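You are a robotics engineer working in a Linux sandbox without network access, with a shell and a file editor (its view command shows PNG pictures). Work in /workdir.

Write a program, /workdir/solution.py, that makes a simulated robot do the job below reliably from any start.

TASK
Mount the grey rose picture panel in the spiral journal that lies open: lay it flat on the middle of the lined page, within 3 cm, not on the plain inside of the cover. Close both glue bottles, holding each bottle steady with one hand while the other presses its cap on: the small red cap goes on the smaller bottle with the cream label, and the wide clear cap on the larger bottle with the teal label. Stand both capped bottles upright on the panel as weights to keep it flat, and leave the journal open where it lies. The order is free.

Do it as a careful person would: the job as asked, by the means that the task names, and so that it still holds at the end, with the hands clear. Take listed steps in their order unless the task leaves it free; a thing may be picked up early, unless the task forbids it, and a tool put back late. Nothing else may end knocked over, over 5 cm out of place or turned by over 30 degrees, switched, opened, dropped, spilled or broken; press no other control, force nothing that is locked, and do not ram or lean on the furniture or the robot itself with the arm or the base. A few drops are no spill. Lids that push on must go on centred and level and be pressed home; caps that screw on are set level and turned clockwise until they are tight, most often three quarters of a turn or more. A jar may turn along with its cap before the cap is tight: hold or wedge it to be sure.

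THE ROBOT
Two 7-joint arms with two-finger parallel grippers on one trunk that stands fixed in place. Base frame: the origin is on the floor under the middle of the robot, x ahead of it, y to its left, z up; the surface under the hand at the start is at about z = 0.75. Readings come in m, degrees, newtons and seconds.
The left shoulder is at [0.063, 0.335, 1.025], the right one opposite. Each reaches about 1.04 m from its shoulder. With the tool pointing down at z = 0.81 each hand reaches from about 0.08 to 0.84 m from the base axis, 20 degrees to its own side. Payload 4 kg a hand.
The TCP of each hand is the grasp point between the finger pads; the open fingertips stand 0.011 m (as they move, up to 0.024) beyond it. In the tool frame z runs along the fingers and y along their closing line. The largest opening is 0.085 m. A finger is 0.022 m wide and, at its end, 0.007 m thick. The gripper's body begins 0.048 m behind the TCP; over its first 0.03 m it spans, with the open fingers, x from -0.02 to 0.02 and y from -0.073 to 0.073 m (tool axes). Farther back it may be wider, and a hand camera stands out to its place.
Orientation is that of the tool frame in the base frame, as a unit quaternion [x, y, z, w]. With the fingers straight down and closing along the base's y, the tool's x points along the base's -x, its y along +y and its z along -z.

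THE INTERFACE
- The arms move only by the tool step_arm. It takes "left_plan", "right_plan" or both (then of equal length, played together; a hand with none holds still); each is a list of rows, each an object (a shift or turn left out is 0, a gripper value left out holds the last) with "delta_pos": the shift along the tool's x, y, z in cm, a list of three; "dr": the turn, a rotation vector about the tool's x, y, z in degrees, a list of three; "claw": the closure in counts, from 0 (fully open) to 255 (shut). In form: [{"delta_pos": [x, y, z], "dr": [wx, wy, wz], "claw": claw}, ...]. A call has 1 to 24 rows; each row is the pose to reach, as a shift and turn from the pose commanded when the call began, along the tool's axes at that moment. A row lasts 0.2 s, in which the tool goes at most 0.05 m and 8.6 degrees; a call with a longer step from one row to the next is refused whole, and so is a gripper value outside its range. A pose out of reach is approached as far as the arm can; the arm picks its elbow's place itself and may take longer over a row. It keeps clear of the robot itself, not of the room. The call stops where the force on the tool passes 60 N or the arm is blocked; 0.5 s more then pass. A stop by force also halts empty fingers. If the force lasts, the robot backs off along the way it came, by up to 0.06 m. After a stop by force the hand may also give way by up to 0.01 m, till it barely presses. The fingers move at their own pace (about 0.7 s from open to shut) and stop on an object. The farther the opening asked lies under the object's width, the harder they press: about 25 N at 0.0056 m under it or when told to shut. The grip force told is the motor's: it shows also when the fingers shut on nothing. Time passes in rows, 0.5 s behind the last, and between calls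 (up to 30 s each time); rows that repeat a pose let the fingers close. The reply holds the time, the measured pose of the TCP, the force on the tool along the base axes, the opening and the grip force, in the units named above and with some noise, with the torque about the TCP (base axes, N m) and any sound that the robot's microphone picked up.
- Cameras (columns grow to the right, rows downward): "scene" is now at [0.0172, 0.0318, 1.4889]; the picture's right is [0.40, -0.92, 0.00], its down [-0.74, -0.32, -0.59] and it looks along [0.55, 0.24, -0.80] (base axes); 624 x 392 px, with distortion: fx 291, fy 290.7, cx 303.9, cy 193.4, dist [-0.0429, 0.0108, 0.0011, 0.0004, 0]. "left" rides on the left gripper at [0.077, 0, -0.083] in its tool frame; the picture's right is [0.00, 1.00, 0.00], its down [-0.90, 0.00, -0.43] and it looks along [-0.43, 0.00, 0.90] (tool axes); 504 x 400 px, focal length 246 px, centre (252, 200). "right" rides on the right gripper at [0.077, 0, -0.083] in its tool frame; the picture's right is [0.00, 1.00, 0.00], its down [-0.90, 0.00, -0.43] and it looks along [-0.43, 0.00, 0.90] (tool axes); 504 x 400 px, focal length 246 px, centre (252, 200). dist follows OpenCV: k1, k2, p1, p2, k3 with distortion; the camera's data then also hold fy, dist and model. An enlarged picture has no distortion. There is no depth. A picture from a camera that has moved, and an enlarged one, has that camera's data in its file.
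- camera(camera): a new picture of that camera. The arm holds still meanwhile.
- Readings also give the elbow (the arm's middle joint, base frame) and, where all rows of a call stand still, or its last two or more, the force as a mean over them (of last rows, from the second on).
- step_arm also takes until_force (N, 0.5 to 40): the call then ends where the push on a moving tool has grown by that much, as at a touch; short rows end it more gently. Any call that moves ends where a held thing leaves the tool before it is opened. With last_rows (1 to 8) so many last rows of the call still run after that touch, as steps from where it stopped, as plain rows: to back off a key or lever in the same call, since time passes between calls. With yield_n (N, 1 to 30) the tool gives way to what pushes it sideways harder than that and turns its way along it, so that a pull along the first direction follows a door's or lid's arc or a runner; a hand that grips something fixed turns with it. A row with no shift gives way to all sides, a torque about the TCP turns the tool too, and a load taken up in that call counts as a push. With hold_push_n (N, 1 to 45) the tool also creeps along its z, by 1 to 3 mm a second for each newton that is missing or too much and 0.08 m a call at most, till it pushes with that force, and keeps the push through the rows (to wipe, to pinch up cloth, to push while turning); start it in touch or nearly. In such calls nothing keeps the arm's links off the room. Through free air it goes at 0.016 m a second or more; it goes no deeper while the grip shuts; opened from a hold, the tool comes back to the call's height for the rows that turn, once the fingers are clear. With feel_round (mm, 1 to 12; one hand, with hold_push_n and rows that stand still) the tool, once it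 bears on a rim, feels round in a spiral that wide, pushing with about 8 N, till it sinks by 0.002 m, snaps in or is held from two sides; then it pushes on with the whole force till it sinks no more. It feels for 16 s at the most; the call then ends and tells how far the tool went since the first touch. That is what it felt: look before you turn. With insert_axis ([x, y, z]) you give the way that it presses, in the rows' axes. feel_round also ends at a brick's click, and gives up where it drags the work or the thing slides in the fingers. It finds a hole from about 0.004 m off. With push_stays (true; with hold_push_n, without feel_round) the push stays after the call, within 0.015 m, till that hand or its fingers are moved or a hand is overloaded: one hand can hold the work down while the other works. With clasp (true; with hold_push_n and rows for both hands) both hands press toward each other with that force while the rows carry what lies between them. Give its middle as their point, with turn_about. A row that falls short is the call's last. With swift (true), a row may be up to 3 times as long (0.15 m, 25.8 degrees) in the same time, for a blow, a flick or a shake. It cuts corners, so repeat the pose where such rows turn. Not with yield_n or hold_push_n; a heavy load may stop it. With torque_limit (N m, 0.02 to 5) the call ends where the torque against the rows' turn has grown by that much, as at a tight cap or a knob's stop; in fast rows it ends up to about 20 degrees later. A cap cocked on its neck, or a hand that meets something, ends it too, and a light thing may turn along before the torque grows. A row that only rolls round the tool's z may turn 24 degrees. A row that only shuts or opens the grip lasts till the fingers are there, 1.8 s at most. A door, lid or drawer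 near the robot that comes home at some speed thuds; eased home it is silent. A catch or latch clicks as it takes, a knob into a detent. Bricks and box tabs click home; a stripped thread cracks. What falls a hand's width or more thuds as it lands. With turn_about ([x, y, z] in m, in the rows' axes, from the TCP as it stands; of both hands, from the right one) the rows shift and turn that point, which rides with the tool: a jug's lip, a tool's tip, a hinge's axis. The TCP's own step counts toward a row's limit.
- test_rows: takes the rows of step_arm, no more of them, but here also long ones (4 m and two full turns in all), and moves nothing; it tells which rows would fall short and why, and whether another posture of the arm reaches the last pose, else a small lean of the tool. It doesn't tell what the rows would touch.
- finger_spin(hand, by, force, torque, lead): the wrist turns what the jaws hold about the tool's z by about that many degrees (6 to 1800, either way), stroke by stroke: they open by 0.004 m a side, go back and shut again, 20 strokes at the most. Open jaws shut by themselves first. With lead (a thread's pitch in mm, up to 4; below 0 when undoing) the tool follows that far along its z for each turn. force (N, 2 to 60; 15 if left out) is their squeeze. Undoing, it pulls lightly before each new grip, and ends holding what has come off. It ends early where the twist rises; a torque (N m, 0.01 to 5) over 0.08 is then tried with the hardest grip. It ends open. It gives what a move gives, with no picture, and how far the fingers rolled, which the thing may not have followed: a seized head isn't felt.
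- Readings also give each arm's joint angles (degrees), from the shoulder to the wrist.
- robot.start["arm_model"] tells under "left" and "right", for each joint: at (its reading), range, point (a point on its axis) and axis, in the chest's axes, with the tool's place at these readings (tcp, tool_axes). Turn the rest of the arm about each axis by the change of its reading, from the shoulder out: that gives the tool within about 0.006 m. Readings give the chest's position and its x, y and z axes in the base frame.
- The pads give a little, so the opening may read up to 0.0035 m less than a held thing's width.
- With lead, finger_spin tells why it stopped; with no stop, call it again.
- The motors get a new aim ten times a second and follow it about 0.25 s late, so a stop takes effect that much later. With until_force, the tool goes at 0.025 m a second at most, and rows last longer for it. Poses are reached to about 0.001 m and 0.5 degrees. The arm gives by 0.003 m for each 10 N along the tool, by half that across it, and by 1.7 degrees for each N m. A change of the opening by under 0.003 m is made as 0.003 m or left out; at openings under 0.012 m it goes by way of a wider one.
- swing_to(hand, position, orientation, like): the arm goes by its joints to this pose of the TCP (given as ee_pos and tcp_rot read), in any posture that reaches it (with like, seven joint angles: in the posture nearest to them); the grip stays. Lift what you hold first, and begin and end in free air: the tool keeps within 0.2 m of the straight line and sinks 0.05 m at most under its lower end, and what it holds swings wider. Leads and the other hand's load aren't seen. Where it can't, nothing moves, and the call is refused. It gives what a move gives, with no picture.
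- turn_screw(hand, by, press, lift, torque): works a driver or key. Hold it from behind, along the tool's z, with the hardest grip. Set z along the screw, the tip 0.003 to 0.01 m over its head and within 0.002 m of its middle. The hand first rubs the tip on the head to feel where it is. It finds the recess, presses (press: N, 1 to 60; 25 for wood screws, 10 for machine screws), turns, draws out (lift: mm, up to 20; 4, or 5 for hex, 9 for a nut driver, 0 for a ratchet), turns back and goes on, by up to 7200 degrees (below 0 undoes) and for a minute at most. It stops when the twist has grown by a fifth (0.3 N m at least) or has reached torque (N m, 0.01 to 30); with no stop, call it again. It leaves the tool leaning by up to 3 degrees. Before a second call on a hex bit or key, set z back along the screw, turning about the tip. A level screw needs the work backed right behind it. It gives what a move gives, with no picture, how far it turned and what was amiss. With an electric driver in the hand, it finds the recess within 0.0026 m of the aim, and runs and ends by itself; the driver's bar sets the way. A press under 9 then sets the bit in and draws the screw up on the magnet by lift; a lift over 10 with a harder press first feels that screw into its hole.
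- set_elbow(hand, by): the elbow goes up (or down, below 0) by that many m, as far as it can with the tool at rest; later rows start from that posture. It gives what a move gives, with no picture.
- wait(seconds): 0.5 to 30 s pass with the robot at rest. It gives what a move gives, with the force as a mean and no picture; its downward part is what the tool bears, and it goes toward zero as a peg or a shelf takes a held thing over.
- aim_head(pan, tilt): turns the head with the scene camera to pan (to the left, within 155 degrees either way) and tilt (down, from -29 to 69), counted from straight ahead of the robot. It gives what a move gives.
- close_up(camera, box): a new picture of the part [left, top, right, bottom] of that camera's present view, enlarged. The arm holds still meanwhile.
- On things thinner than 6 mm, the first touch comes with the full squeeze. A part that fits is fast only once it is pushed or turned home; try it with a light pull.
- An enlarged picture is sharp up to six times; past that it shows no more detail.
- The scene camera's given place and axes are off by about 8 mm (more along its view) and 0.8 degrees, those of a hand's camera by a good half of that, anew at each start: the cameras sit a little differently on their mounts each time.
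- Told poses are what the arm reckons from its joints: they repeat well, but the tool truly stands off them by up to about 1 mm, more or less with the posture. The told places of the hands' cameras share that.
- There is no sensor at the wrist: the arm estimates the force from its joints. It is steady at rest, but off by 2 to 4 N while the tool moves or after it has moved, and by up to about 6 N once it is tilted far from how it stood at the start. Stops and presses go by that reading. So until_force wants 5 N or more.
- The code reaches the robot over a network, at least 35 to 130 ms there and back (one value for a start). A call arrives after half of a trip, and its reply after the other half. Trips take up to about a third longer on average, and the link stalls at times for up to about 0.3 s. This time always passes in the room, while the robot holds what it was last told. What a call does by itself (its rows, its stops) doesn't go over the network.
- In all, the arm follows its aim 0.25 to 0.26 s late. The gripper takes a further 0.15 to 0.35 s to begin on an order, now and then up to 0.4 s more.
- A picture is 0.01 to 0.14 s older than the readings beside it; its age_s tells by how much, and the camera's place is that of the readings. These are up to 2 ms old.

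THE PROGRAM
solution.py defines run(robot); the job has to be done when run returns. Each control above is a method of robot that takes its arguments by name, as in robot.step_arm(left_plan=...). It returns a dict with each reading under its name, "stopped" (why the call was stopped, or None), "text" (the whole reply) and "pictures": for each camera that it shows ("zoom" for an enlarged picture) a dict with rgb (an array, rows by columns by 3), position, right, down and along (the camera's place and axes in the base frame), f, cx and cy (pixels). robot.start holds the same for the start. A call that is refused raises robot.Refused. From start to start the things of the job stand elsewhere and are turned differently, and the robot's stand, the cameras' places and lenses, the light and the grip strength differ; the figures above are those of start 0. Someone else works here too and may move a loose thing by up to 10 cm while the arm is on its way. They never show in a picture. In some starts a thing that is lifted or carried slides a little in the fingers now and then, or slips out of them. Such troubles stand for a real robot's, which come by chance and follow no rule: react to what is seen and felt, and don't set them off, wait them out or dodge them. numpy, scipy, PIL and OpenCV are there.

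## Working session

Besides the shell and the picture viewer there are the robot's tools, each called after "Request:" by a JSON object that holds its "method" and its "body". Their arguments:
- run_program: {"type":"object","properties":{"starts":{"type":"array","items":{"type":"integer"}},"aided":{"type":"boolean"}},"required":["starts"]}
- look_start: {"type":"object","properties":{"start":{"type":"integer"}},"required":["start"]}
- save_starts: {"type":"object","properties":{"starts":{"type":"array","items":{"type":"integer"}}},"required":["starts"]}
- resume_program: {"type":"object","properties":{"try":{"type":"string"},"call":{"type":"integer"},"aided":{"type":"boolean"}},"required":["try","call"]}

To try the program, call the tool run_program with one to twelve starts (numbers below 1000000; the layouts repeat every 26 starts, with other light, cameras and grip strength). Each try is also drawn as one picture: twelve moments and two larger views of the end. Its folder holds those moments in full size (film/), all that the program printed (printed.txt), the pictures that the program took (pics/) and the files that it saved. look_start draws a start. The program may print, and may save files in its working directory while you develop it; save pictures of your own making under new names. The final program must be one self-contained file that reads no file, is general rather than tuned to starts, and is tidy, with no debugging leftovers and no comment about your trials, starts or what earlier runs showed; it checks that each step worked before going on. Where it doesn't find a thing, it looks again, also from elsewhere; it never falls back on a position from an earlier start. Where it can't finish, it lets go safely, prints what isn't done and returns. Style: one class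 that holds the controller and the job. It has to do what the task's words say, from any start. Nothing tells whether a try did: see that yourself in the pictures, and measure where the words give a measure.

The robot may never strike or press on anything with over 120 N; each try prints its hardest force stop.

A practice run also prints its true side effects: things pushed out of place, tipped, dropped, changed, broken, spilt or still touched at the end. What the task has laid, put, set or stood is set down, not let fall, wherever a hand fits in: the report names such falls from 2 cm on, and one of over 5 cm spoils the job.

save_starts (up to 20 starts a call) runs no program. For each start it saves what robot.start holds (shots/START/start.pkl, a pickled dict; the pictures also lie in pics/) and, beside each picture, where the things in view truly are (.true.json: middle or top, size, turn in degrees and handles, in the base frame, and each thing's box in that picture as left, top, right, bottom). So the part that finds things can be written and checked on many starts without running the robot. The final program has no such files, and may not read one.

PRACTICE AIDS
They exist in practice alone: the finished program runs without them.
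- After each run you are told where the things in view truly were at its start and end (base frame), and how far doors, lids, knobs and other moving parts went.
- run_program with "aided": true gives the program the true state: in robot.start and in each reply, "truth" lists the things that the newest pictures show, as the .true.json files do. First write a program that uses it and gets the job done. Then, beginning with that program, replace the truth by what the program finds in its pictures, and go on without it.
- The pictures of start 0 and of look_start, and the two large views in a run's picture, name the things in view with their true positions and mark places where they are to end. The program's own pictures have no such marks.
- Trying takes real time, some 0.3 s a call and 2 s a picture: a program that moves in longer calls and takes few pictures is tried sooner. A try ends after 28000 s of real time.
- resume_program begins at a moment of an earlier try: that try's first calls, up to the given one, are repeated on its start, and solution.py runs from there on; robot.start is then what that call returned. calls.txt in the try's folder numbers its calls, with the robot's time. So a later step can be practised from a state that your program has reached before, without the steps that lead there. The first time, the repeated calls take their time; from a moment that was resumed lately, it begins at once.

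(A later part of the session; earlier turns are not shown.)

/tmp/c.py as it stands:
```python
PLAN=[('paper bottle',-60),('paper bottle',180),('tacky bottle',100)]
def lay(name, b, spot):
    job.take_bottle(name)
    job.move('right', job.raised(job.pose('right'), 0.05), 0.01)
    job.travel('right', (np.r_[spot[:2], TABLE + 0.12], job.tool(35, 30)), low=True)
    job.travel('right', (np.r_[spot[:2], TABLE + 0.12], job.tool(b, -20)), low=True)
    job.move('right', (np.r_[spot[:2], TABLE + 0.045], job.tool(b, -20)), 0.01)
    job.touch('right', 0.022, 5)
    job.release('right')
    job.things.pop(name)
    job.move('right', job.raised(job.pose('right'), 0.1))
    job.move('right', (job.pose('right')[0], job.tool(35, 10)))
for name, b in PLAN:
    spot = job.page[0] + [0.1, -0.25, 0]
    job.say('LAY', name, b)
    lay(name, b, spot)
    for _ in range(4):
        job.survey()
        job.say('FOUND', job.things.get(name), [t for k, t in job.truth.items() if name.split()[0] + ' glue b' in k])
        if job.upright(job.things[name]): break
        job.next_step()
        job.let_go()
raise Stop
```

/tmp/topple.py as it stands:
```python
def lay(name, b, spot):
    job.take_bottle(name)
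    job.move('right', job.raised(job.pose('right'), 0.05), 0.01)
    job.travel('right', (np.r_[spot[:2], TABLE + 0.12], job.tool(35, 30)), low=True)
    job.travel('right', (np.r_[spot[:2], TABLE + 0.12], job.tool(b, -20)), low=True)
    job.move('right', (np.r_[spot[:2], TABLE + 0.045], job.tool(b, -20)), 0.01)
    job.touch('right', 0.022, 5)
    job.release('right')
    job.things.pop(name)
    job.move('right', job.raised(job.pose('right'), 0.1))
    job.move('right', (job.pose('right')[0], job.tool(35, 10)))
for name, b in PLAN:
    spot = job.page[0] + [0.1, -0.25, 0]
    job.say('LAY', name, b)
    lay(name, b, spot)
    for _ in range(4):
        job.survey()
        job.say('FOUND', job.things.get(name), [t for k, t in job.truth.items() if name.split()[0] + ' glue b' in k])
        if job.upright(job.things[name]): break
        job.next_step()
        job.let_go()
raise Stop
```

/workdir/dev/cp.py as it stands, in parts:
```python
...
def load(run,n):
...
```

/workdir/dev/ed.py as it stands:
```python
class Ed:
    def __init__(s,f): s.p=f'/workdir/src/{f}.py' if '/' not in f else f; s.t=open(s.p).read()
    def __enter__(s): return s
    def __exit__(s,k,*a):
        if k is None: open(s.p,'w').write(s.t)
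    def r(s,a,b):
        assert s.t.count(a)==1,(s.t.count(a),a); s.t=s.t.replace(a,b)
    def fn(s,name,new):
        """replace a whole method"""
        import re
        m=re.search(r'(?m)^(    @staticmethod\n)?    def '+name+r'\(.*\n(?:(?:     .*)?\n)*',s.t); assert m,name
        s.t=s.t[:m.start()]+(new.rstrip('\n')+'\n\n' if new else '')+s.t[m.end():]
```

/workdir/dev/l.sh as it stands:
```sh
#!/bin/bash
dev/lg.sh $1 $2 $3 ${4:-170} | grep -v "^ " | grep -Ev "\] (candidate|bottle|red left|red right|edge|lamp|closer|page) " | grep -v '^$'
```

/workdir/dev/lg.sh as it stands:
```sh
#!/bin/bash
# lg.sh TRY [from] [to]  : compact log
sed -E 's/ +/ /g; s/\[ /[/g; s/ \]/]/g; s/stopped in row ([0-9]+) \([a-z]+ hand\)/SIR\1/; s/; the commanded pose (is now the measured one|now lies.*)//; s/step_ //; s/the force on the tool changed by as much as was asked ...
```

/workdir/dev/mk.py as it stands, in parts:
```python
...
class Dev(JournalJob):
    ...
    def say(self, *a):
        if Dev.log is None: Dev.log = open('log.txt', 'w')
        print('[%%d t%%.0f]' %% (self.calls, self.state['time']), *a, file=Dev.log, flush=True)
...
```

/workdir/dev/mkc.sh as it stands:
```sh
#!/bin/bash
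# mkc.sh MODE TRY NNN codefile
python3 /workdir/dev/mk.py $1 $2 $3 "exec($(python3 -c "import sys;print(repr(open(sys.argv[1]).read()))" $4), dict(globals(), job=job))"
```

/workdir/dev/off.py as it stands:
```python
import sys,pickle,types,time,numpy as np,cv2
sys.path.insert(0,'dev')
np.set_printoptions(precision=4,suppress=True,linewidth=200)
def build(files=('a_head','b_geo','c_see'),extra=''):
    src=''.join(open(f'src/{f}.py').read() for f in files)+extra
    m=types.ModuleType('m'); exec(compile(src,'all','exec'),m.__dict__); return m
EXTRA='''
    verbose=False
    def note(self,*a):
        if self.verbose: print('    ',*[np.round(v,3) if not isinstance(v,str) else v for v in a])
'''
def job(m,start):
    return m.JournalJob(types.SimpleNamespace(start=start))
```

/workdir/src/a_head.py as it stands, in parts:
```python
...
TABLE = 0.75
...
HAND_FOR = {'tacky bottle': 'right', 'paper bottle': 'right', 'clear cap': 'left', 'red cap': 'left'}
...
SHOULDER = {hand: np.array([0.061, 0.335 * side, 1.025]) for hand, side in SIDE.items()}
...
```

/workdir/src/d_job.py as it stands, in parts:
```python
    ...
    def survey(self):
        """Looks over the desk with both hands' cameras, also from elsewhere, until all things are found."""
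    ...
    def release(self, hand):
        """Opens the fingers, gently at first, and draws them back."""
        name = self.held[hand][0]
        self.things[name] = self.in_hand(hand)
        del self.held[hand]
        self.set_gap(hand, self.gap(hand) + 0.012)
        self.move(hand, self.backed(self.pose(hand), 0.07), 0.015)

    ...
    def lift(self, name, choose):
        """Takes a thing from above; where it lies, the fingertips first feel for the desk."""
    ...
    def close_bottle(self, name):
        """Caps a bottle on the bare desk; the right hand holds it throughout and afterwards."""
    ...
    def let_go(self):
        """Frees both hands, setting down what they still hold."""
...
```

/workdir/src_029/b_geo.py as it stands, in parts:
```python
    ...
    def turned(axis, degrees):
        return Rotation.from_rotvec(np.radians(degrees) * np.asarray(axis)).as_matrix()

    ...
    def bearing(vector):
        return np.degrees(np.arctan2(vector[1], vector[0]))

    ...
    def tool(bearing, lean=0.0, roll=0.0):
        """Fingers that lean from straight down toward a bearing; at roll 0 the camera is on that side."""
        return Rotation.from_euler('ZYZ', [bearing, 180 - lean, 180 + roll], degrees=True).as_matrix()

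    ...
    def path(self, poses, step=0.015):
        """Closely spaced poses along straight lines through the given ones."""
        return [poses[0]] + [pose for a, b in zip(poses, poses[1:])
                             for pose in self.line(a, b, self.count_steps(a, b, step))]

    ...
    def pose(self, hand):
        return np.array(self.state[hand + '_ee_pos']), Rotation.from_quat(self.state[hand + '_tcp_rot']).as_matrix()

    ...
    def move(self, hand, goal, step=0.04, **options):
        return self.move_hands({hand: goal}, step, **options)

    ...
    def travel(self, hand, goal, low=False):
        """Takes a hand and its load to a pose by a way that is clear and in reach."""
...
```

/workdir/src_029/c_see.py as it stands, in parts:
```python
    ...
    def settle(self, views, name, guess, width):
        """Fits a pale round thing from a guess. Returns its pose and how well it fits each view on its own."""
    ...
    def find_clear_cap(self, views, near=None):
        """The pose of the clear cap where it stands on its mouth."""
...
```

```bash
cd /workdir && dev/l.sh 030_start58 28 90 230 | grep -v "toppled" | cut -c1-230; grep toppled runs/030_start58/log.txt | awk '{print $NF, $0}' | sort -rn | head -4
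```

```text
[28 t55] right [0.79 -0.013 0.805] q [-13 80 -42 71 -76 25 143] F [-1.2, 1.6, 0.1] gap 0.0333 
[28 t55] grip paper bottle 33.3 [-50.781 -0.103 22.153]
[29 t57] right [0.79 -0.012 0.856] q [-13 74 -41 73 -75 25 137] F [0.1, 0.8, -2.4] gap 0.0333 H[-1 -3 0]/0 
[30 t57] way right 2
[31 t62] right [0.614 0.028 0.864] q [20 41 -9 106 -136 13 152] F [1.1, 1.5, -0.9] gap 0.0333 H[-1 -2 1]/25 
[32 t65] right [0.51 0.05 0.872] q [36 34 -9 106 -142 -14 138] F [1.6, 1.4, -2.1] gap 0.0333 H[-1 -2 2]/40 
[33 t65] way right 2
[34 t70] right [0.51 0.051 0.87] q [16 48 -38 78 -156 -54 96] F [0.5, 1.8, -0.7] gap 0.0333 H[-1 0 0]/71 
[35 t72] right [0.509 0.052 0.87] q [6 58 -53 72 -154 -63 69] F [0.1, 0.5, -1.2] gap 0.0333 H[-1 0 0]/86 
[36 t75] right [0.509 0.05 0.794] q [6 63 -51 75 -150 -55 68] F [0.3, 0.2, 0.2] gap 0.0333 H[0 0 0]/86 
[37 t77] right [0.509 0.05 0.776] q [6 65 -50 76 -149 -53 68] F [0.3, 0.3, 1.4] gap 0.0333 H[0 0 0]/86 SIR7: touch
[38 t78] right [0.509 0.05 0.776] q [6 65 -50 76 -149 -53 68] F [0.1, 0.3, 1.2] gap 0.0333 H[0 0 0]/86 SIR3: touch
[39 t79] right [0.51 0.05 0.776] q [6 65 -51 76 -149 -53 68] F [0.2, 0.5, 1.0] gap 0.0333 H[0 0 0]/86 SIR3: touch
[40 t81] right [0.51 0.05 0.776] q [6 65 -50 76 -149 -53 68] F [0.3, 1.2, 0.7] gap 0.0451 
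[41 t82] right [0.522 0.029 0.842] q [3 60 -54 73 -151 -61 69] F [-0.8, 1.4, -2.6] gap 0.0451 
[42 t84] right [0.521 0.03 0.942] q [3 54 -57 66 -155 -73 70] F [0.1, 2.0, -1.6] gap 0.0451 
[43 t87] right [0.521 0.03 0.942] q [7 53 -68 76 -126 -75 141] F [-0.5, 1.9, -0.9] gap 0.0451 
[44 t87] way right 2
[45 t88] right [0.521 0.029 1.013] q [8 49 -71 68 -129 -83 145] F [0.3, 0.5, -1.2] gap 0.0451 
[46 t99] swing right [0.459 -0.4 1.08] q [-11 13 -1 86 0 81 10] F [0.4, 2.1, -1.5] gap 0.0451 
[47 t100] right [0.46 -0.4 1.08] q [-11 13 -1 85 1 82 10] F [-0.8, 1.6, -1.8] gap 0.0851 
[48 t103] left [0.38 0.22 1.09] q [5 4 -15 94 1 82 -20] F [0.0, -0.7, 0.1] gap 0.0851 
[48 t103] right [0.381 -0.22 1.09] q [7 4 -12 94 1 82 -19] F [-0.4, 0.9, -0.3] gap 0.0851 
[51 t105] left [0.48 0.22 1.09] q [5 5 -14 96 8 62 -22] F [-1.3, 1.6, -0.4] gap 0.0851 
[51 t105] right [0.479 -0.22 1.09] q [8 5 -12 96 8 62 -23] F [0.5, 0.6, -0.4] gap 0.0851 
[54 t107] left [0.601 0.219 1.09] q [7 13 -12 92 17 45 -26] F [0.8, -0.6, 0.0] gap 0.0851 
[54 t107] right [0.6 -0.221 1.089] q [8 13 -10 93 15 45 -24] F [-0.2, 0.7, -0.2] gap 0.0851 
[56 t107] == checkpoint survey
[56 t107] panel [0.454 -0.083 0.751] 0.682 0.977
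[57 t116] left [0.62 0.14 1.04] q [15 26 -12 79 18 57 -33] F [-1.7, -1.6, -1.0] gap 0.0851 
[57 t116] right [0.621 -0.139 1.041] q [17 26 -10 79 17 56 -32] F [-0.8, 0.7, -0.2] gap 0.0851 
[60 t118] left [0.46 0.151 1.02] q [15 14 -16 97 10 61 -34] F [-0.8, 0.8, 1.2] gap 0.0851 
[60 t118] right [0.459 -0.15 1.02] q [17 13 -13 98 9 60 -33] F [1.4, 0.3, -1.3] gap 0.0851 
[63 t120] left [0.55 0.34 1.048] q [-8 13 -8 94 2 55 0] F [0.7, 1.3, 0.2] gap 0.0851 
[63 t120] right [0.551 -0.339 1.05] q [-6 14 -6 93 2 56 0] F [-0.9, 1.2, -1.2] gap 0.0851 
[65 t120] == checkpoint survey
[67 t130] left [0.46 0.399 1.081] q [-14 13 -6 85 2 82 8] F [0.9, 2.3, -0.7] gap 0.0851 
[67 t130] right [0.46 -0.4 1.08] q [-12 13 -3 85 1 82 9] F [0.4, 1.9, -0.6] gap 0.0851 
[67 t130] survey [0.41 0.301 0.766] tacky bottle [0.813 0.139 0.75] paper bottle [0.482 0.099 0.767] clear cap [0.521 0.151 0.75] red cap [0.818 0.238 0.759] panel [0.453 -0.082 0.751]
[67 t130] FOUND (array([0.482, 0.099, 0.767]), array([[0. , 0.863, 0.506],
[68 t131] right [0.46 -0.4 1.08] q [-12 13 -3 85 1 82 9] F [0.6, 1.9, -0.8] gap 0.0619 
[69 t131] way right 3
[70 t134] right [0.526 0.022 0.948] q [25 42 -4 66 -18 74 -82] F [-0.6, 0.0, -1.1] gap 0.0619 
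[71 t136] right [0.527 0.023 0.874] q [24 47 -4 72 -19 64 -78] F [-0.7, 0.7, -0.5] gap 0.0619 
[72 t136] == checkpoint again
[72 t136] again paper bottle [0.035 -2.742 -0.] 0.68
[73 t137] right [0.516 0.038 0.816] q [26 51 -5 75 -20 56 -77] F [-0.3, 0.9, 0.4] gap 0.0619 
[74 t137] == checkpoint again
[74 t137] again paper bottle [-0.1 1.8 -0.] 0.894
[75 t138] right [0.509 0.05 0.779] q [28 54 -4 76 -21 52 -78] F [0.2, 1.6, 0.9] gap 0.0619 
[76 t140] right [0.509 0.05 0.779] q [28 54 -4 76 -21 51 -78] F [0.3, 1.4, 0.7] gap 0.0399 
[77 t141] right [0.509 0.05 0.775] q [28 54 -4 76 -21 51 -77] F [0.0, 1.2, 1.8] gap 0.0399 SIR4: touch
[78 t143] right [0.51 0.051 0.776] q [28 54 -4 77 -21 51 -77] F [0.9, 2.3, 2.3] gap 0.0333 
[78 t143] grip paper bottle 33.3 [-48.82 0.692 26.941]
[79 t144] right [0.509 0.051 0.793] q [28 53 -4 76 -21 53 -78] F [0.0, 1.5, -1.9] gap 0.0333 H[0 1 0]/90 
[80 t145] right [0.509 0.05 0.833] q [28 49 -4 75 -20 57 -80] F [-0.4, 2.3, -2.3] gap 0.0333 H[0 0 -1]/90 
[81 t145] way right 2
[82 t150] right [0.625 0.076 0.833] q [32 52 -6 68 6 42 -37] F [-0.7, 0.4, -0.6] gap 0.0333 H[-1 0 -1]/56 
[83 t153] right [0.683 0.088 0.832] q [28 54 -11 71 18 26 -11] F [0.1, 0.7, -1.1] gap 0.0333 H[0 0 -1]/40 
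[84 t153] way right 2
[85 t156] right [0.682 0.085 0.845] q [-4 69 -39 93 50 -28 7] F [-0.4, 2.2, -1.1] gap 0.0185 H[-7 -9 -39]/6 
[85 t156] ~~~~~~~~~~^^^^^^^^^^^^^^^^^^^^^^
<run_path>.Trouble: the paper bottle slipped in the fingers
[85 t156] == checkpoint trouble
0.923 [65 t120] toppled paper bottle [0.482 0.099 0.767] [ 0.506 -0.863  0.   ] 0.604 0.923
0.633 [65 t120] toppled paper bottle [0.492 0.084 0.767] [ 0.49  -0.872  0.   ] 0.431 0.633
0.572 [65 t120] toppled paper bottle [0.981 0.424 0.767] [ 0.042 -0.999  0.   ] 0.337 0.572
0.549 [65 t120] toppled paper bottle [0.982 0.345 0.767] [0.029 1.    0.   ] 0.337 0.549
```

View /workdir/runs/030_start58/film.png

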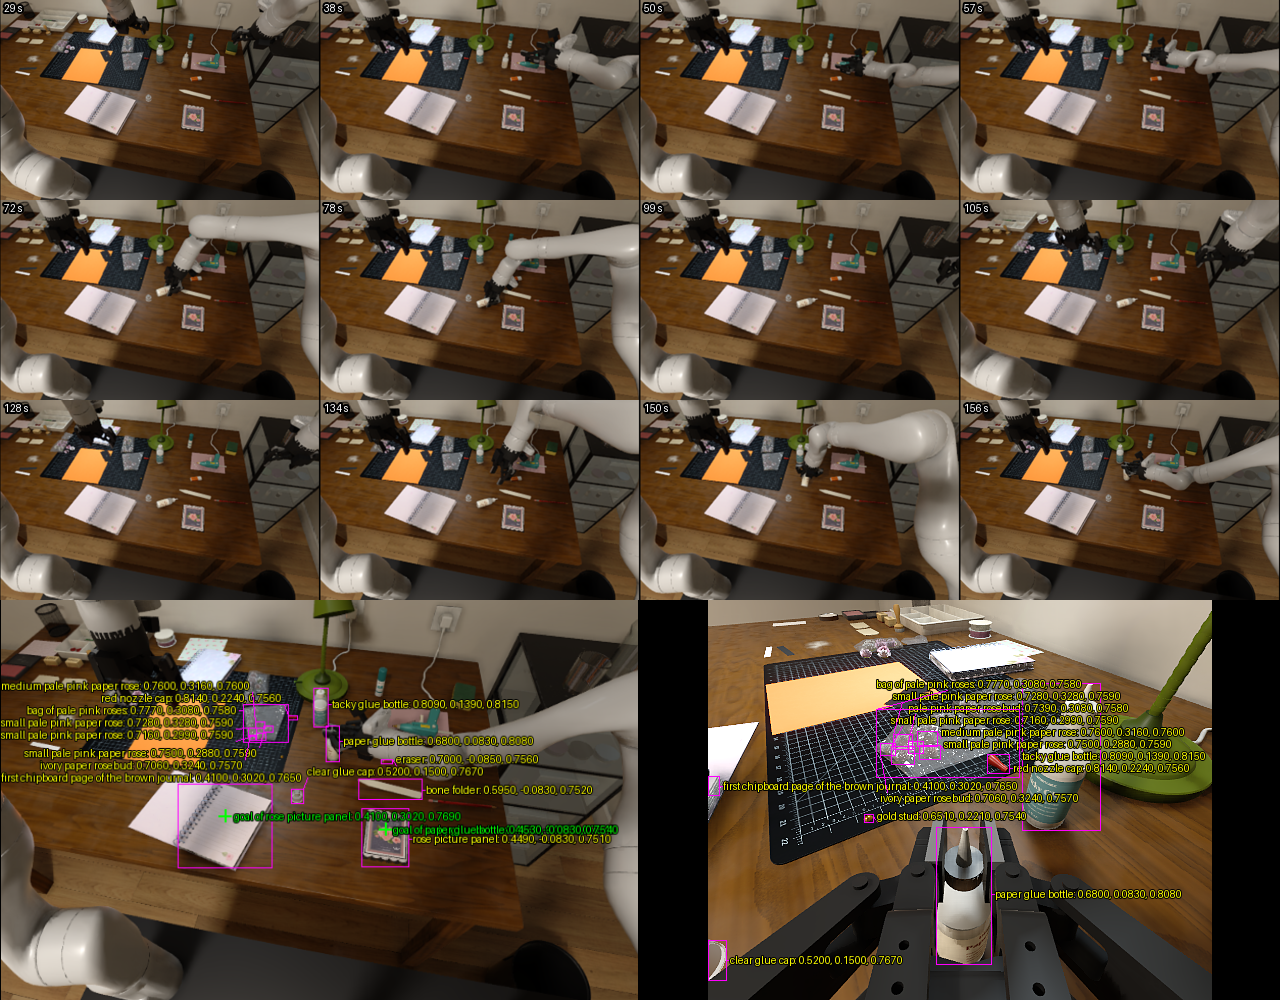

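```bash
cd /workdir && ls runs/026_start56 | head -4; (echo "PLAN=[('paper bottle',180),('tacky bottle',100),('tacky bottle',-100)]"; cat /tmp/topple.py) > /tmp/c.py && dev/mkc.sh stop 026_start56 016 /tmp/c.py
```

```text
calls.txt
cp_014_survey.pkl
cp_016_step.pkl
cp_022_again.pkl
resume at call 16
1633 lines
```

Request:
{"method": "resume_program", "body": {"try": "026_start56", "call": 16, "aided": true}}

```text
start 56: the program ran to its end; ended at 490 s after 292 calls; force stops 0; side effects: none; picture: runs/031_start56/film.png
truly, at the start (base frame, m): rose picture panel middle [0.498, -0.148, 0.751], turned -90.0 degrees; first chipboard page of the brown journal middle [0.41, 0.252, 0.765], turned to -0.0 degrees (shut 0.0, open 180.0); paper glue bottle middle [0.433, 0.026, 0.806], turned 30.0 degrees; tacky glue bottle middle [0.604, 0.11, 0.815], turned 9.0 degrees; bone folder middle [0.595, -0.133, 0.752], turned 82.0 degrees; eraser middle [0.7, -0.135, 0.756], turned -70.0 degrees; pencil middle [0.575, -0.32, 0.754], turned -87.0 degrees; clear glue cap middle [0.52, 0.1, 0.767], turned -90.0 degrees; second chipboard page of the brown journal middle [0.411, 0.252, 0.762], turned to -0.0 degrees (shut 0.0, open 180.0); third chipboard page of the brown journal middle [0.411, 0.252, 0.76], turned to -0.0 degrees (shut 0.0, open 180.0); fourth chipboard page of the brown journal middle [0.41, 0.252, 0.758], turned to -0.0 degrees (shut 0.0, open 180.0); fifth chipboard page of the brown journal middle [0.411, 0.252, 0.756], turned to -0.0 degrees (shut 0.0, open 180.0); sixth chipboard page of the brown journal middle [0.411, 0.252, 0.753], turned to -0.0 degrees (shut 0.0, open 180.0); brown spiral journal middle [0.412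, 0.26, 0.761], turned -102.0 degrees; hot glue gun middle [0.854, -0.216, 0.77], turned 90.0 degrees; glue gun trigger middle [0.849, -0.212, 0.77], slid to -0.0 (shut 0.0, open 0.012)
truly, at the end (base frame, m): rose picture panel middle [0.498, -0.148, 0.751], turned -90.0 degrees; first chipboard page of the brown journal middle [0.41, 0.252, 0.765], turned to -0.0 degrees (shut 0.0, open 180.0); paper glue bottle middle [0.686, 0.028, 0.806], turned 16.0 degrees; tacky glue bottle middle [0.603, -0.009, 0.815], turned 34.0 degrees; brown journal cover middle [0.442, 0.401, 0.751], turned to 180.0 degrees (shut 0.0, open 180.0); second chipboard page of the brown journal middle [0.411, 0.252, 0.762], turned to -0.0 degrees (shut 0.0, open 180.0); pencil middle [0.575, -0.32, 0.754], turned -87.0 degrees; fourth chipboard page of the brown journal middle [0.41, 0.252, 0.758], turned to -0.0 degrees (shut 0.0, open 180.0); fifth chipboard page of the brown journal middle [0.411, 0.252, 0.756], turned to -0.0 degrees (shut 0.0, open 180.0); brown spiral journal middle [0.412, 0.26, 0.761], turned -102.0 degrees; ivory paper rosebud middle [0.706, 0.274, 0.757], turned -12.0 degrees; card sheet middle [0.709, 0.511, 0.752], its own corners [[0.567, 0.618, 0.752], [0.572, 0.398, 0.752], [0.852, 0.404, 0.752], [0.847, 0.624, 0.752]], 100% lying open; small pale pink paper rose middle [0.728, 0.278, 0.759], turned -120.0 degrees; small pale pink paper rose middle [0.716, 0.249, 0.759], turned 89.0 degrees; clear glue cap middle [0.52, 0.1, 0.767], turned -90.0 degrees; bone folder middle [0.595, -0.133, 0.752], turned 82.0 degrees
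truly, parts that move: first chipboard page of the brown journal turns from 0 (shut) to 180 (open) degrees: -0 at the start, -0 to -0 on the way, -0 at the end; second chipboard page of the brown journal turns from 0 (shut) to 180 (open) degrees: -0 at the start, -0 to -0 on the way, -0 at the end; third chipboard page of the brown journal turns from 0 (shut) to 180 (open) degrees: -0 at the start, -0 to -0 on the way, -0 at the end; fourth chipboard page of the brown journal turns from 0 (shut) to 180 (open) degrees: -0 at the start, -0 to -0 on the way, -0 at the end; fifth chipboard page of the brown journal turns from 0 (shut) to 180 (open) degrees: -0 at the start, -0 to -0 on the way, -0 at the end; sixth chipboard page of the brown journal turns from 0 (shut) to 180 (open) degrees: -0 at the start, -0 to -0 on the way, -0 at the end; glue gun trigger slides from 0 (shut) to 12 (open) mm: -0 at the start, -0 to -0 on the way, -0 at the end; brown journal cover turns from 0 (shut) to 180 (open) degrees: 180 at the start, 180 to 180 on the way, 180 at the end
stopped for debugging
calls 308 time 489.8
```

```bash
cd /workdir && grep -E "LAY|\] survey|grip|again|down|Trouble" runs/031_start56/log.txt | grep -v checkpoint | cut -c1-170; python3 - <<'EOF'
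import collections
d=collections.defaultdict(list)
for l in open('/workdir/runs/031_start56/log.txt'):
    if 'toppled' in l: d[l.split()[0]].append((float(l.split()[-1]),l.split('toppled')[1].strip()[:70]))
for k,v in d.items():
    print(k); [print('   ',x) for x in sorted(v)[::-1][:4]]
EOF
```

```text
[16 t32] LAY paper bottle 180
[22 t43] again paper bottle [ 1.068  2.987 -0.   ] 0.806
[24 t45] again paper bottle [-0.755 -0.219  0.   ] 0.765
[26 t47] grip paper bottle 33.6 [-50.477  -0.279  22.055]
[65 t113] survey [0.411 0.248 0.766] tacky bottle [0.604 0.109 0.75 ] paper bottle [ 0.565 -0.004  0.767] clear cap [0.519 0.098 0.75 ] red cap [0.812 0.188 0.759] panel 
[70 t120] again paper bottle [ 0.418  1.317 -0.   ] 0.974
[72 t121] again paper bottle [-0.065 -0.066 -0.   ] 0.971
[76 t126] grip paper bottle 33.6 [48.48   0.782 -6.998]
[84 t138] again paper bottle [-0.715  0.295  0.   ] 0.941
[108 t170] survey [0.411 0.248 0.766] tacky bottle [0.604 0.109 0.75 ] paper bottle [ 0.507 -0.06   0.767] clear cap [0.519 0.099 0.75 ] red cap [0.808 0.184 0.759] panel
[113 t175] again paper bottle [-1.24   1.379 -0.   ] 0.794
[115 t177] again paper bottle [0.075 1.455 0.   ] 0.776
[119 t183] grip paper bottle 33.6 [-48.152  -0.406  28.185]
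[127 t201] down paper bottle [ 3.747  6.994 -1.492]
[144 t228] survey [0.411 0.249 0.766] tacky bottle [0.604 0.109 0.75 ] paper bottle [0.685 0.027 0.75 ] clear cap [0.519 0.099 0.75 ] red cap [0.812 0.187 0.759] panel [ 
[144 t228] LAY tacky bottle 100
[150 t239] again tacky bottle [ 1.69  2.   -0.  ] 0.732
[152 t241] again tacky bottle [-0.513  0.004 -0.   ] 0.624
[154 t245] grip tacky bottle 41.6 [-61.858  -0.224  25.36 ]
[190 t302] survey [0.411 0.248 0.766] tacky bottle [ 0.521 -0.068  0.771] paper bottle [0.686 0.027 0.75 ] clear cap [0.519 0.098 0.75 ] red cap [0.808 0.184 0.759] panel
[195 t308] again tacky bottle [ 1.295  2.259 -0.   ] 0.743
[197 t310] again tacky bottle [-0.478 -1.163 -0.   ] 0.939
[201 t315] grip tacky bottle 41.6 [-60.164  -0.675  25.714]
[209 t330] down tacky bottle [-0.026  0.202  0.772]
[226 t360] survey [0.411 0.248 0.766] tacky bottle [ 0.603 -0.011  0.75 ] paper bottle [0.686 0.027 0.75 ] clear cap [0.52  0.098 0.75 ] red cap [0.812 0.187 0.759] panel
[226 t360] LAY tacky bottle -100
[232 t370] again tacky bottle [ 0.482  1.605 -0.   ] 0.726
[234 t372] again tacky bottle [-0.458  0.419 -0.   ] 0.607
[236 t375] grip tacky bottle 41.2 [-61.694  -0.062  25.494]
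[272 t433] survey [0.411 0.248 0.766] tacky bottle [0.522 0.062 0.771] paper bottle [0.686 0.027 0.75 ] clear cap [0.519 0.098 0.75 ] red cap [0.812 0.188 0.759] panel [ 
[277 t438] again tacky bottle [-0.762  1.674 -0.   ] 0.816
[279 t440] again tacky bottle [ 0.377  0.763 -0.   ] 0.932
[283 t446] grip tacky bottle 41.2 [-59.268   0.09   25.648]
[291 t464] down tacky bottle [ 0.822  0.862 -0.555]
[308 t490] survey [0.411 0.249 0.766] tacky bottle [ 0.603 -0.01   0.75 ] paper bottle [0.685 0.027 0.75 ] clear cap [0.519 0.099 0.75 ] red cap [0.812 0.187 0.759] panel
[63
    (0.97, 'paper bottle [ 0.565 -0.004  0.767] [-1.    -0.001 -0.   ] 0.577 0.97')
    (0.493, 'paper bottle [ 0.488 -0.004  0.767] [ 1.     0.007 -0.   ] 0.577 0.493')
    (0.478, 'paper bottle [0.98  0.372 0.767] [ 0.049 -0.999  0.   ] 0.34 0.478')
    (0.472, 'paper bottle [0.981 0.292 0.767] [ 0.035  0.999 -0.   ] 0.34 0.472')
[106
    (0.806, 'paper bottle [ 0.507 -0.06   0.767] [-0.168 -0.986  0.   ] 0.399 0.806')
    (0.581, 'paper bottle [0.982 0.365 0.767] [ 0.028 -1.    -0.   ] 0.356 0.581')
    (0.523, 'paper bottle [0.981 0.29  0.767] [ 0.035  0.999 -0.   ] 0.356 0.523')
    (0.495, 'paper bottle [ 0.494 -0.133  0.767] [0.161 0.987 0.   ] 0.399 0.495')
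[188
    (0.996, 'tacky bottle [ 0.521 -0.068  0.771] [-0.179  0.984 -0.   ] 0.639 0.996')
    (0.611, 'tacky bottle [0.504 0.026 0.771] [ 0.182 -0.983 -0.   ] 0.639 0.611')
    (0.484, 'tacky bottle [ 0.517 -0.048  0.771] [-0.175  0.985 -0.   ] 0.535 0.484')
    (0.436, 'tacky bottle [0.501 0.044 0.771] [ 0.176 -0.984 -0.   ] 0.535 0.436')
[270
    (0.975, 'tacky bottle [0.522 0.062 0.771] [-0.176 -0.984 -0.   ] 0.645 0.975')
    (0.622, 'tacky bottle [ 0.505 -0.032  0.771] [ 0.179  0.984 -0.   ] 0.645 0.622')
    (0.427, 'tacky bottle [ 0.512 -0.006  0.771] [ 0.084  0.996 -0.   ] 0.386 0.427')
    (0.414, 'tacky bottle [ 0.502 -0.051  0.771] [0.176 0.984 0.   ] 0.52 0.414')
```

```bash
cd /workdir && cat > /tmp/e.py <<'EOF'
import sys; sys.path.insert(0,'dev')
from ed import Ed
with Ed('c_see') as e:
    e.r("""        scores, spots, found = np.array(scores), spots.reshape(-1, 3), []
""","""        spots, found = spots.reshape(-1, 3), []
        scores = np.array(scores) * (np.linalg.norm(spots - SHOULDER[HAND_FOR[name]], axis=1) < 0.98)
""")
    e.r("return pose if quality > 0.5 else None","return pose if quality > 0.65 else None")
EOF
python3 /tmp/e.py; cat > /tmp/c.py <<'EOF'
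cap='clear cap'
job.lift(cap, job.cap_grasp)
spot = job.page[0] + [0.2, -0.15, 0]
job.move('left', (job.pose('left')[0] + [0,0,0.1], job.pose('left')[1]))
job.travel('left', (np.r_[spot[:2], TABLE + 0.08], job.tool(-20, 70)), low=True)
job.move('left', (np.r_[spot[:2], TABLE + 0.05], job.tool(-20, 70)), 0.01)
job.release('left')
job.survey()
job.say('FOUND', job.things.get(cap), [t for k, t in job.truth.items() if 'clear' in k])
job.close_bottle('tacky bottle')
job.let_go()
raise Stop
EOF
ls runs/026_start56 | grep step | head -3; dev/mkc.sh stop 026_start56 016 /tmp/c.py
```

```text
cp_016_step.pkl
cp_106_step.pkl
cp_179_step.pkl
resume at call 16
1634 lines
```

Request:
{"method": "resume_program", "body": {"try": "026_start56", "call": 16, "aided": true}}

```text
start 56: the program ran to its end; ended at 111 s after 51 calls; force stops 0; side effects: tacky glue tipped; picture: runs/032_start56/film.png
truly, at the start (base frame, m): rose picture panel middle [0.498, -0.148, 0.751], turned -90.0 degrees; first chipboard page of the brown journal middle [0.41, 0.252, 0.765], turned to -0.0 degrees (shut 0.0, open 180.0); paper glue bottle middle [0.433, 0.026, 0.806], turned 30.0 degrees; tacky glue bottle middle [0.604, 0.11, 0.815], turned 9.0 degrees; bone folder middle [0.595, -0.133, 0.752], turned 82.0 degrees; eraser middle [0.7, -0.135, 0.756], turned -70.0 degrees; pencil middle [0.575, -0.32, 0.754], turned -87.0 degrees; clear glue cap middle [0.52, 0.1, 0.767], turned -90.0 degrees; second chipboard page of the brown journal middle [0.411, 0.252, 0.762], turned to -0.0 degrees (shut 0.0, open 180.0); third chipboard page of the brown journal middle [0.411, 0.252, 0.76], turned to -0.0 degrees (shut 0.0, open 180.0); fourth chipboard page of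 the brown journal middle [0.41, 0.252, 0.758], turned to -0.0 degrees (shut 0.0, open 180.0); fifth chipboard page of the brown journal middle [0.411, 0.252, 0.756], turned to -0.0 degrees (shut 0.0, open 180.0); sixth chipboard page of the brown journal middle [0.411, 0.252, 0.753], turned to -0.0 degrees (shut 0.0, open 180.0); brown spiral journal middle [0.412, 0.26, 0.761], turned -102.0 degrees; hot glue gun middle [0.854, -0.216, 0.77], turned 90.0 degrees; glue gun trigger middle [0.849, -0.212, 0.77], slid to -0.0 (shut 0.0, open 0.012)
truly, at the end (base frame, m): rose picture panel middle [0.498, -0.148, 0.751], turned -90.0 degrees; first chipboard page of the brown journal middle [0.41, 0.252, 0.765], turned to -0.0 degrees (shut 0.0, open 180.0); paper glue bottle middle [0.433, 0.026, 0.806], turned 30.0 degrees; tacky glue bottle middle [0.719, 0.083, 0.771], turned -54.0 degrees; clear glue cap middle [0.598, 0.094, 0.763], turned -10.0 degrees; gold stud middle [0.651, 0.171, 0.754], turned -90.0 degrees; bone folder middle [0.595, -0.133, 0.752], turned 82.0 degrees; red nozzle cap middle [0.814, 0.174, 0.756], turned 102.0 degrees; small pale pink paper rose middle [0.75, 0.238, 0.759], turned 96.0 degrees; small pale pink paper rose middle [0.716, 0.249, 0.759], turned 89.0 degrees; pale pink paper rosebud middle [0.739, 0.258, 0.758], turned 155.0 degrees; ivory paper rosebud middle [0.706, 0.274, 0.757], turned -12.0 degrees; medium pale pink paper rose middle [0.76, 0.266, 0.76], turned -117.0 degrees; small pale pink paper rose middle [0.728, 0.278, 0.759], turned -120.0 degrees; bag of pale pink roses middle [0.777, 0.258, 0.758]; small pale pink paper rose middle [0.747, 0.288, 0.764], turned 119.0 degrees
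truly, parts that move: first chipboard page of the brown journal turns from 0 (shut) to 180 (open) degrees: -0 at the start, -0 to -0 on the way, -0 at the end; second chipboard page of the brown journal turns from 0 (shut) to 180 (open) degrees: -0 at the start, -0 to -0 on the way, -0 at the end; third chipboard page of the brown journal turns from 0 (shut) to 180 (open) degrees: -0 at the start, -0 to -0 on the way, -0 at the end; fourth chipboard page of the brown journal turns from 0 (shut) to 180 (open) degrees: -0 at the start, -0 to -0 on the way, -0 at the end; fifth chipboard page of the brown journal turns from 0 (shut) to 180 (open) degrees: -0 at the start, -0 to -0 on the way, -0 at the end; sixth chipboard page of the brown journal turns from 0 (shut) to 180 (open) degrees: -0 at the start, -0 to -0 on the way, -0 at the end; glue gun trigger slides from 0 (shut) to 12 (open) mm: -0 at the start, -0 to -0 on the way, -0 at the end; brown journal cover turns from 0 (shut) to 180 (open) degrees: 180 at the start, 180 to 180 on the way, 180 at the end
Trouble the tacky bottle is not in the fingers
stopped for debugging
calls 67 time 111.0
```

```bash
cd /workdir && dev/l.sh 032_start56 22 70 200 | grep -v toppled | grep -vE "t[0-9]+\] (left|right) .*gap 0.085" | cut -c1-200;  grep -A3 FOUND runs/032_start56/log.txt | cut -c1-400; grep toppled runs/032_start56/log.txt | awk '{print $NF, $0}' | sort -rn | head -8
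```

```text
[22 t38] left [0.52 0.1 0.831] q [24 41 -3 90 3 50 -74] F [0.8, -1.3, 2.5] gap 0.0464 
[23 t38] == checkpoint again
[23 t38] again clear cap [-0.247 0.376 0.] 0.991
[24 t40] left [0.52 0.101 0.792] q [25 44 -3 91 3 44 -74] F [1.5, -2.1, 2.3] gap 0.0464 
[25 t41] left [0.521 0.1 0.792] q [25 44 -2 91 3 44 -74] F [1.0, -1.2, 1.4] gap 0.0132 
[25 t41] grip clear cap 13.2 [-0.477 -0.086 42.298]
[26 t42] left [0.52 0.1 0.81] q [25 43 -2 90 2 47 -74] F [1.3, -1.2, -0.4] gap 0.0132 H[0 0 0]/0 
[27 t44] left [0.52 0.101 0.911] q [25 35 -2 84 2 62 -73] F [0.2, -1.9, -0.7] gap 0.0132 H[0 -1 1]/0 
[28 t44] way left 3
[29 t48] left [0.612 0.099 0.829] q [28 63 33 125 38 -91 -22] F [-2.4, 0.9, 2.1] gap 0.0132 H[1 0 0]/70 
[30 t50] left [0.61 0.099 0.831] q [43 61 24 132 -3 -78 -23] F [-0.6, 0.4, 0.3] gap 0.0132 H[0 0 0]/70 
[31 t51] left [0.611 0.098 0.799] q [43 66 22 130 -6 -80 -23] F [-1.1, 0.6, 1.3] gap 0.0136 H[1 0 1]/70 
[32 t52] left [0.611 0.098 0.8] q [43 66 22 130 -6 -80 -23] F [-1.0, 0.7, 1.3] gap 0.026 
[33 t54] left [0.549 0.12 0.824] q [44 65 22 142 -7 -92 -24] F [-0.5, 0.8, -0.8] gap 0.026 
[34 t54] way left 2
[35 t56] left [0.549 0.12 1.024] q [24 18 -4 141 -10 -49 5] F [-0.9, 0.8, -0.8] gap 0.026 
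[36 t64] swing left [0.46 0.4 1.08] q [-11 13 -1 85 0 82 10] F [1.8, -2.0, 0.8] gap 0.026 
[46 t71] == checkpoint survey
[46 t71] panel [0.502 -0.151 0.751] 0.788 0.99
[55 t86] == checkpoint survey
[57 t96] survey [0.411 0.248 0.766] tacky bottle [0.666 0.044 0.771] paper bottle [0.433 0.024 0.75] clear cap [0.597 0.086 0.75] red cap [0.812 0.187 0.759] panel [0.502 -0.149 0.751]
[57 t96] FOUND (array([0.597, 0.086, 0.75]), array([[1., 0., 0.],
[57 t96] == checkpoint shifted
[58 t103] swing right [0.62 -0.1 1.03] q [-28 35 -45 120 43 -29 -3] F [-2.7, -0.7, 0.7] gap 0.0852 
[59 t104] right [0.62 -0.1 1.03] q [-28 35 -45 120 43 -29 -3] F [-2.5, -0.9, 0.8] gap 0.0704 
[60 t104] way right 3
[61 t105] right [0.618 -0.039 0.964] q [-26 52 -49 112 65 -26 -6] F [-4.0, -0.5, 0.5] gap 0.07 
[62 t106] right [0.617 -0.04 0.873] q [-21 62 -40 112 59 -34 8] F [-2.3, -0.2, 2.1] gap 0.0704 
[63 t106] == checkpoint again
[63 t106] again tacky bottle [1.431 1.099 -0.] 0.961
[64 t108] right [0.648 0.009 0.852] q [-14 65 -39 104 55 -32 8] F [-2.9, -0.2, 1.4] gap 0.0704 
[65 t108] == checkpoint again
[65 t108] again tacky bottle [-0.628 -0.441 0.] 0.954
[66 t109] right [0.666 0.043 0.838] q [-9 69 -39 98 54 -31 8] F [-3.4, -0.9, 1.0] gap 0.0704 
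[67 t111] right [0.666 0.042 0.838] q [-9 69 -39 98 54 -31 8] F [-3.7, -0.8, 1.0] gap 0.0 
[67 t111] grip tacky bottle 0.0 [-62.261 -0. 25.142]
[67 t111] ^^^^^^^^^^^^^^^^^^^^^^^^^^^^^^^^^^^^^^^^^^^^^^^^^^^^^^^^^^^^^^^^
<run_path>.Trouble: the tacky bottle is not in the fingers
[67 t111] == checkpoint trouble
[57 t96] FOUND (array([0.597, 0.086, 0.75 ]), array([[ 1.,  0.,  0.],
       [-0.,  1.,  0.],
       [-0., -0.,  1.]])) [{'name': 'clear glue cap', 'centre': [0.598, 0.094, 0.763], 'size': [0.029, 0.031, 0.034], 'yaw': -10.0, 'tilt': 116, 'foot_top_z': [0.739, 0.788]}]
[57 t96] == checkpoint shifted
0.947 [55 t86] toppled tacky bottle [0.666 0.044 0.771] [0.813 0.582 0.   ] 0.548 0.947
0.496 [55 t86] toppled tacky bottle [0.745 0.099 0.771] [-0.825 -0.565 -0.   ] 0.548 0.496
0.384 [55 t86] toppled tacky bottle [0.764 0.107 0.771] [-0.869 -0.495  0.   ] 0.512 0.384
0.333 [55 t86] toppled tacky bottle [0.724 0.086 0.771] [-0.807 -0.591 -0.   ] 0.339 0.333
0.288 [55 t86] toppled tacky bottle [0.687 0.06  0.771] [0.839 0.544 0.   ] 0.512 0.288
0.278 [55 t86] toppled tacky bottle [0.65  0.028 0.771] [0.765 0.644 0.   ] 0.339 0.278
0.269 [55 t86] toppled tacky bottle [ 0.791 -0.124  0.771] [ 0.019 -1.     0.   ] 0.345 0.269
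0.261 [55 t86] toppled tacky bottle [ 0.793 -0.219  0.771] [-0.024  1.    -0.   ] 0.345 0.261
```

```bash
cd /workdir && cat dev/slides.py | head -40; grep -h "Trouble" runs/0[12]*/printed.txt | sed 's/Trouble:* *//' | sort | uniq -c | sort -rn | head -20; python3 dev/slides.py 2>&1 | tail -50
```

```text
import re,glob,sys
import numpy as np
for r in sorted(glob.glob('runs/02[2-9]_start*')+glob.glob('runs/03*_start*')):
    held={}; out=[]
    for l in open(r+'/log.txt'):
        m=re.match(r'\[(\d+) t(\d+)\] grip (\w+(?: \w+)?) [\d.]+ ',l)
        if m:
            name=m.group(3); h='left' if 'cap' in name else 'right'; held[h]=[name,None,None,0]; continue
        m=re.match(r'\[(\d+) t(\d+)\]\s+\w+ (left|right) .* gap ([\d.]+) H\[\s*(-?\d+)\s+(-?\d+)\s+(-?\d+)\]/(\d+)',l)
        if m and m.group(3) in held:
            e=held[m.group(3)]; H=np.array([int(m.group(k)) for k in (5,6,7)])
            if e[1] is None: e[1]=np.zeros(3)
            if abs(np.linalg.norm(H)-np.linalg.norm(e[1]))>5: out.append(f"{e[0]}@{m.group(1)} {H} g{float(m.group(4))*1000:.0f}")
            e[1]=H
    if out: print(r[5:],'; '.join(out)[:400])
     25 the tacky bottle is not where it was
     25 not all things were found
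     22 the paper bottle is not where it was
     16 the panel is out of reach at the edge
     15 the red cap is not where it was
     12 no clear way for the left hand
     10 no room or reach to take the paper bottle
      9 the red cap has shifted in the fingers
      8 the red cap slipped in the fingers
      8 the paper bottle slipped in the fingers
      7 no room for the tacky bottle on the panel
      5 the panel slipped in the fingers
      5 no clear way for the right hand
      4 the cap did not snap onto the tacky bottle
      3 the tacky bottle was not found
      3 <run_path>.the right hand fell short
      3     raise (f'the {hand} hand fell short')
      2 stopped in row 8 (right hand): the held thing left the tool; the commanded pose is now the measured one
      1 the right hand met nothing below it
      1 the right hand fell short
022_start12 red cap@216 [ 3 11 -6] g8; red cap@217 [ 45  51 -92] g0
022_start13 paper bottle@184 [  0  -1 -21] g33
022_start17 panel@75 [-5 -1  0] g1
022_start18 paper bottle@322 [-1  0 11] g33
022_start20 panel@69 [-6  3  0] g1; red cap@198 [-28  16 -20] g0; paper bottle@259 [  2   2 -40] g18
022_start21 panel@60 [-5 -1  0] g1
024_start14 red cap@224 [ 1  6 -9] g9; paper bottle@342 [ 0  0 -7] g34; paper bottle@387 [ -9 -11 -50] g11
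024_start18 red cap@200 [ 20  35 -20] g0
024_start23 panel@58 [-4  3 -1] g1
024_start25 panel@63 [-6  9 -7] g1
025_start14 panel@65 [ -5 -16 -75] g0; red cap@286 [ 0 -2 -9] g9; red cap@295 [ 4 34 -1] g0
025_start18 red cap@226 [1 6 0] g11
025_start42 panel@73 [ -8 -15 -74] g0
025_start43 panel@83 [ 0 11 -7] g1; tacky bottle@158 [-1 -1 -7] g41; paper bottle@217 [ -1  -1 -10] g34; red cap@249 [ 1  0 -7] g10
026_start44 panel@53 [-5  1  0] g1
026_start52 panel@65 [ -5 -34 -76] g0; panel@197 [ -6 -15 -74] g0; tacky bottle@294 [  5   4 -27] g42; red cap@374 [ 16  24 -19] g0; paper bottle@410 [  1   1 -25] g33
026_start54 panel@56 [-6  0 -1] g1; red cap@217 [ 0  4 10] g10
026_start55 paper bottle@270 [  0  -1 -48] g18
026_start57 red cap@221 [ 1 13 16] g8
026_start58 red cap@228 [ 1  4 -5] g10; paper bottle@277 [ -2  -4 -19] g33; paper bottle@321 [ -2 -15 -48] g13
026_start60 panel@56 [-5  2  0] g1
028_start20 panel@61 [-6  2 -1] g1; red cap@179 [ 30  23 -20] g0
028_start43 paper bottle@27 [  0  -1 -14] g34; paper bottle@30 [ -1  -1 -30] g28; panel@93 [ -9 -24 -75] g0; panel@155 [-4  6 -5] g1
028_start5 red cap@175 [-1  5  0] g11; paper bottle@237 [  0  -1 -48] g18
028_start57 tacky bottle@100 [  5   7 -39] g40; paper bottle@236 [  1  -2 -22] g33
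028_start58 panel@63 [-4  6 -5] g1; red cap@222 [ 0  6 -4] g9; paper bottle@273 [  0  -4 -13] g33; red cap@301 [ 0 -1 -9] g10; paper bottle@351 [ -4 -20 -41] g0
030_start58 paper bottle@85 [ -7  -9 -39] g18
```

```bash
cd /workdir && cat dev/cp.py; grep "candidate clear" runs/032_start56/log.txt | head -5 | cut -c1-200; grep "candidate clear" runs/031_start56/log.txt | head -5 | cut -c1-200; cat > /tmp/t2.py <<'EOF'
import sys; sys.path.insert(0,'dev')
from cp import *
for run,n in (('032_start56',46),('032_start56',55),('031_start56',54),('031_start56',63)):
    try: m,j,views,truth=load(run,n)
    except Exception as e: print(e); continue
    j.note=lambda *a:None
    print(run,n,truth['clear glue cap']['centre'],truth['clear glue cap'].get('tilt'))
    up=j.find_clear_cap(views); print('  up',up[0],j.settle(views,'clear cap',up,0.002)[1])
    res=[]
    for tilt,z in ((92,0.0153),(114.6,0.0203)):
      for b in range(0,360,30):
        T=j.turned(m.UP,b)@j.turned([0,1,0],tilt)
        g=(np.r_[(up[0]-0.012*T[:,2])[:2],m.TABLE+z],T)
        p,q=j.settle(views,'clear cap',g,0.003); p,q=j.settle(views,'clear cap',p,0.002); res.append((round(q,2),tilt,b,np.round(p[0],3).tolist(),round(j.bearing(p[1][:,2]))))
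    for r in sorted(res)[::-1][:4]: print('   ',r)
EOF
python3 /tmp/t2.py
```

```text
import sys; sys.path.insert(0,'dev')
from off import *
import zlib,glob,vis
def load(run,n):
    m=build(('a_head','b_geo','c_see','d_job'))
    class J(m.JournalJob):
        verbose=True
        def note(s,*a):
            if s.verbose: print('    ',*[np.round(v,3) if not isinstance(v,(str,type(None),bool,np.bool_)) else v for v in a])
        def checkpoint(s,*a): pass
    d=pickle.loads(zlib.decompress(open(glob.glob(f'runs/{run}/cp_{n:03d}*.pkl')[0],'rb').read()))
    j=J(types.SimpleNamespace(start=d['job']['state'])); j.__dict__.update(d['job'])
    V=[dict(v,rgb=v['rgb'].astype(np.float32)) for v in d['views'] or []]
    return m,j,V,d['truth']
def pic(j,run,name,hand): return j.view(hand,vis.load(f'runs/{run}/pics/{name}'))
def draw(j,v,items,scale=2,crop=None):
    im=np.nan_to_num(v.get('whole',v['rgb']),nan=0).clip(0,255).astype(np.uint8)[...,::-1]
    im=cv2.resize(im,None,fx=scale,fy=scale,interpolation=cv2.INTER_CUBIC); allp=[]
    for (name,pose,col) in items:
        p=name if not isinstance(name,str) else j.outline(name,pose[1].T@(v['eye']-pose[0]),0.001)[0]
        for u in j.project(v,pose[0]+p@pose[1].T)*scale: cv2.circle(im,(int(u[0]),int(u[1])),1,col,-1); allp.append(u)
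    if crop:
        c=np.mean(allp,0).astype(int); x=int(np.clip(c[0]-crop//2,0,im.shape[1]-crop)); y=int(np.clip(c[1]-crop//2,0,im.shape[0]-crop)); im=im[y:y+crop,x:x+crop]
    return im
[46 t71] candidate clear cap [ 0.585 -0.205  0.75 ] [-0.  0.  1.] [0.592 0.66  0.831 0.645]
[46 t71] candidate clear cap [0.599 0.086 0.75 ] [-0. -0.  1.] [0.925 0.961 0.925 1.   ]
[46 t71] candidate clear cap [0.59  0.383 0.75 ] [-0. -0.  1.] [0.802 0.802]
[46 t71] candidate clear cap [ 0.585 -0.192  0.75 ] [0. 0. 1.] [0.634 0.425 0.694 0.472]
[46 t71] candidate clear cap [ 0.556 -0.114  0.75 ] [ 0. -0.  1.] [0.566 0.621 0.514 0.599]
[54 t90] candidate clear cap [0.519 0.098 0.75 ] [-0. -0.  1.] [1. 1. 1. 1.]
[54 t90] candidate clear cap [0.59  0.382 0.75 ] [-0. -0.  1.] [0.797 0.808]
[54 t90] candidate clear cap [ 0.585 -0.205  0.75 ] [-0.  0.  1.] [0.675 0.667 0.621]
[54 t90] candidate clear cap [ 0.555 -0.113  0.75 ] [ 0. -0.  1.] [0.548 0.638 0.524 0.586]
[54 t90] candidate clear cap [0.59  0.356 0.75 ] [-0. -0.  1.] [0.792 0.75 ]
032_start56 46 [0.598, 0.094, 0.763] 116Traceback (most recent call last):
  File "/tmp/t2.py", line 8, in <module>
    up=j.find_clear_cap(views); print('  up',up[0],j.settle(views,'clear cap',up,0.002)[1])
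                                             ~~^^^
TypeError: 'NoneType' object is not subscriptable
```

```bash
cd /workdir && sed -i "s/(('032_start56',46),('032_start56',55),('031_start56',54),('031_start56',63))/(('032_start56',55),('031_start56',54),('031_start56',63))/" /tmp/t2.py && time python3 /tmp/t2.py; ls runs/032_start56/pics | tail -20
```

```text
032_start56 55 [0.598, 0.094, 0.763] 116
  up [0.5975 0.0865 0.75  ] 0.9079733864175792
    (np.float64(1.0), 114.6, 120, [0.598, 0.077, 0.77], 92)
    (np.float64(1.0), 114.6, 90, [0.597, 0.078, 0.77], 86)
    (np.float64(1.0), 114.6, 60, [0.597, 0.078, 0.77], 84)
    (np.float64(0.93), 92, 90, [0.597, 0.077, 0.765], 88)
031_start56 54 [0.52, 0.1, 0.767] 0
  up [0.5192 0.0984 0.75  ] 1.0
    (np.float64(0.8), 92, 90, [0.516, 0.085, 0.765], 80)
    (np.float64(0.78), 92, 120, [0.519, 0.086, 0.765], 100)
    (np.float64(0.77), 114.6, 120, [0.519, 0.086, 0.77], 95)
    (np.float64(0.77), 114.6, 90, [0.515, 0.087, 0.77], 75)
031_start56 63 [0.52, 0.1, 0.767] 0
  up [0.5197 0.0987 0.75  ] 1.0
    (np.float64(0.79), 114.6, 210, [0.527, 0.106, 0.77], -142)
    (np.float64(0.76), 114.6, 120, [0.52, 0.088, 0.77], 99)
    (np.float64(0.74), 114.6, 90, [0.517, 0.088, 0.77], 79)
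    (np.float64(0.73), 114.6, 60, [0.515, 0.089, 0.77], 68)
058_right.json
058_right.png
061_left.json
061_left.png
062_right.json
062_right.png
064_left.json
064_left.png
065_right.json
065_right.png
068_left.json
068_left.png
069_right.json
069_right.png
070_zoom.json
070_zoom.png
079_zoom.json
079_zoom.png
081_zoom.json
081_zoom.png
real	0m38.920s
user	0m55.029s
sys	0m0.248s
```

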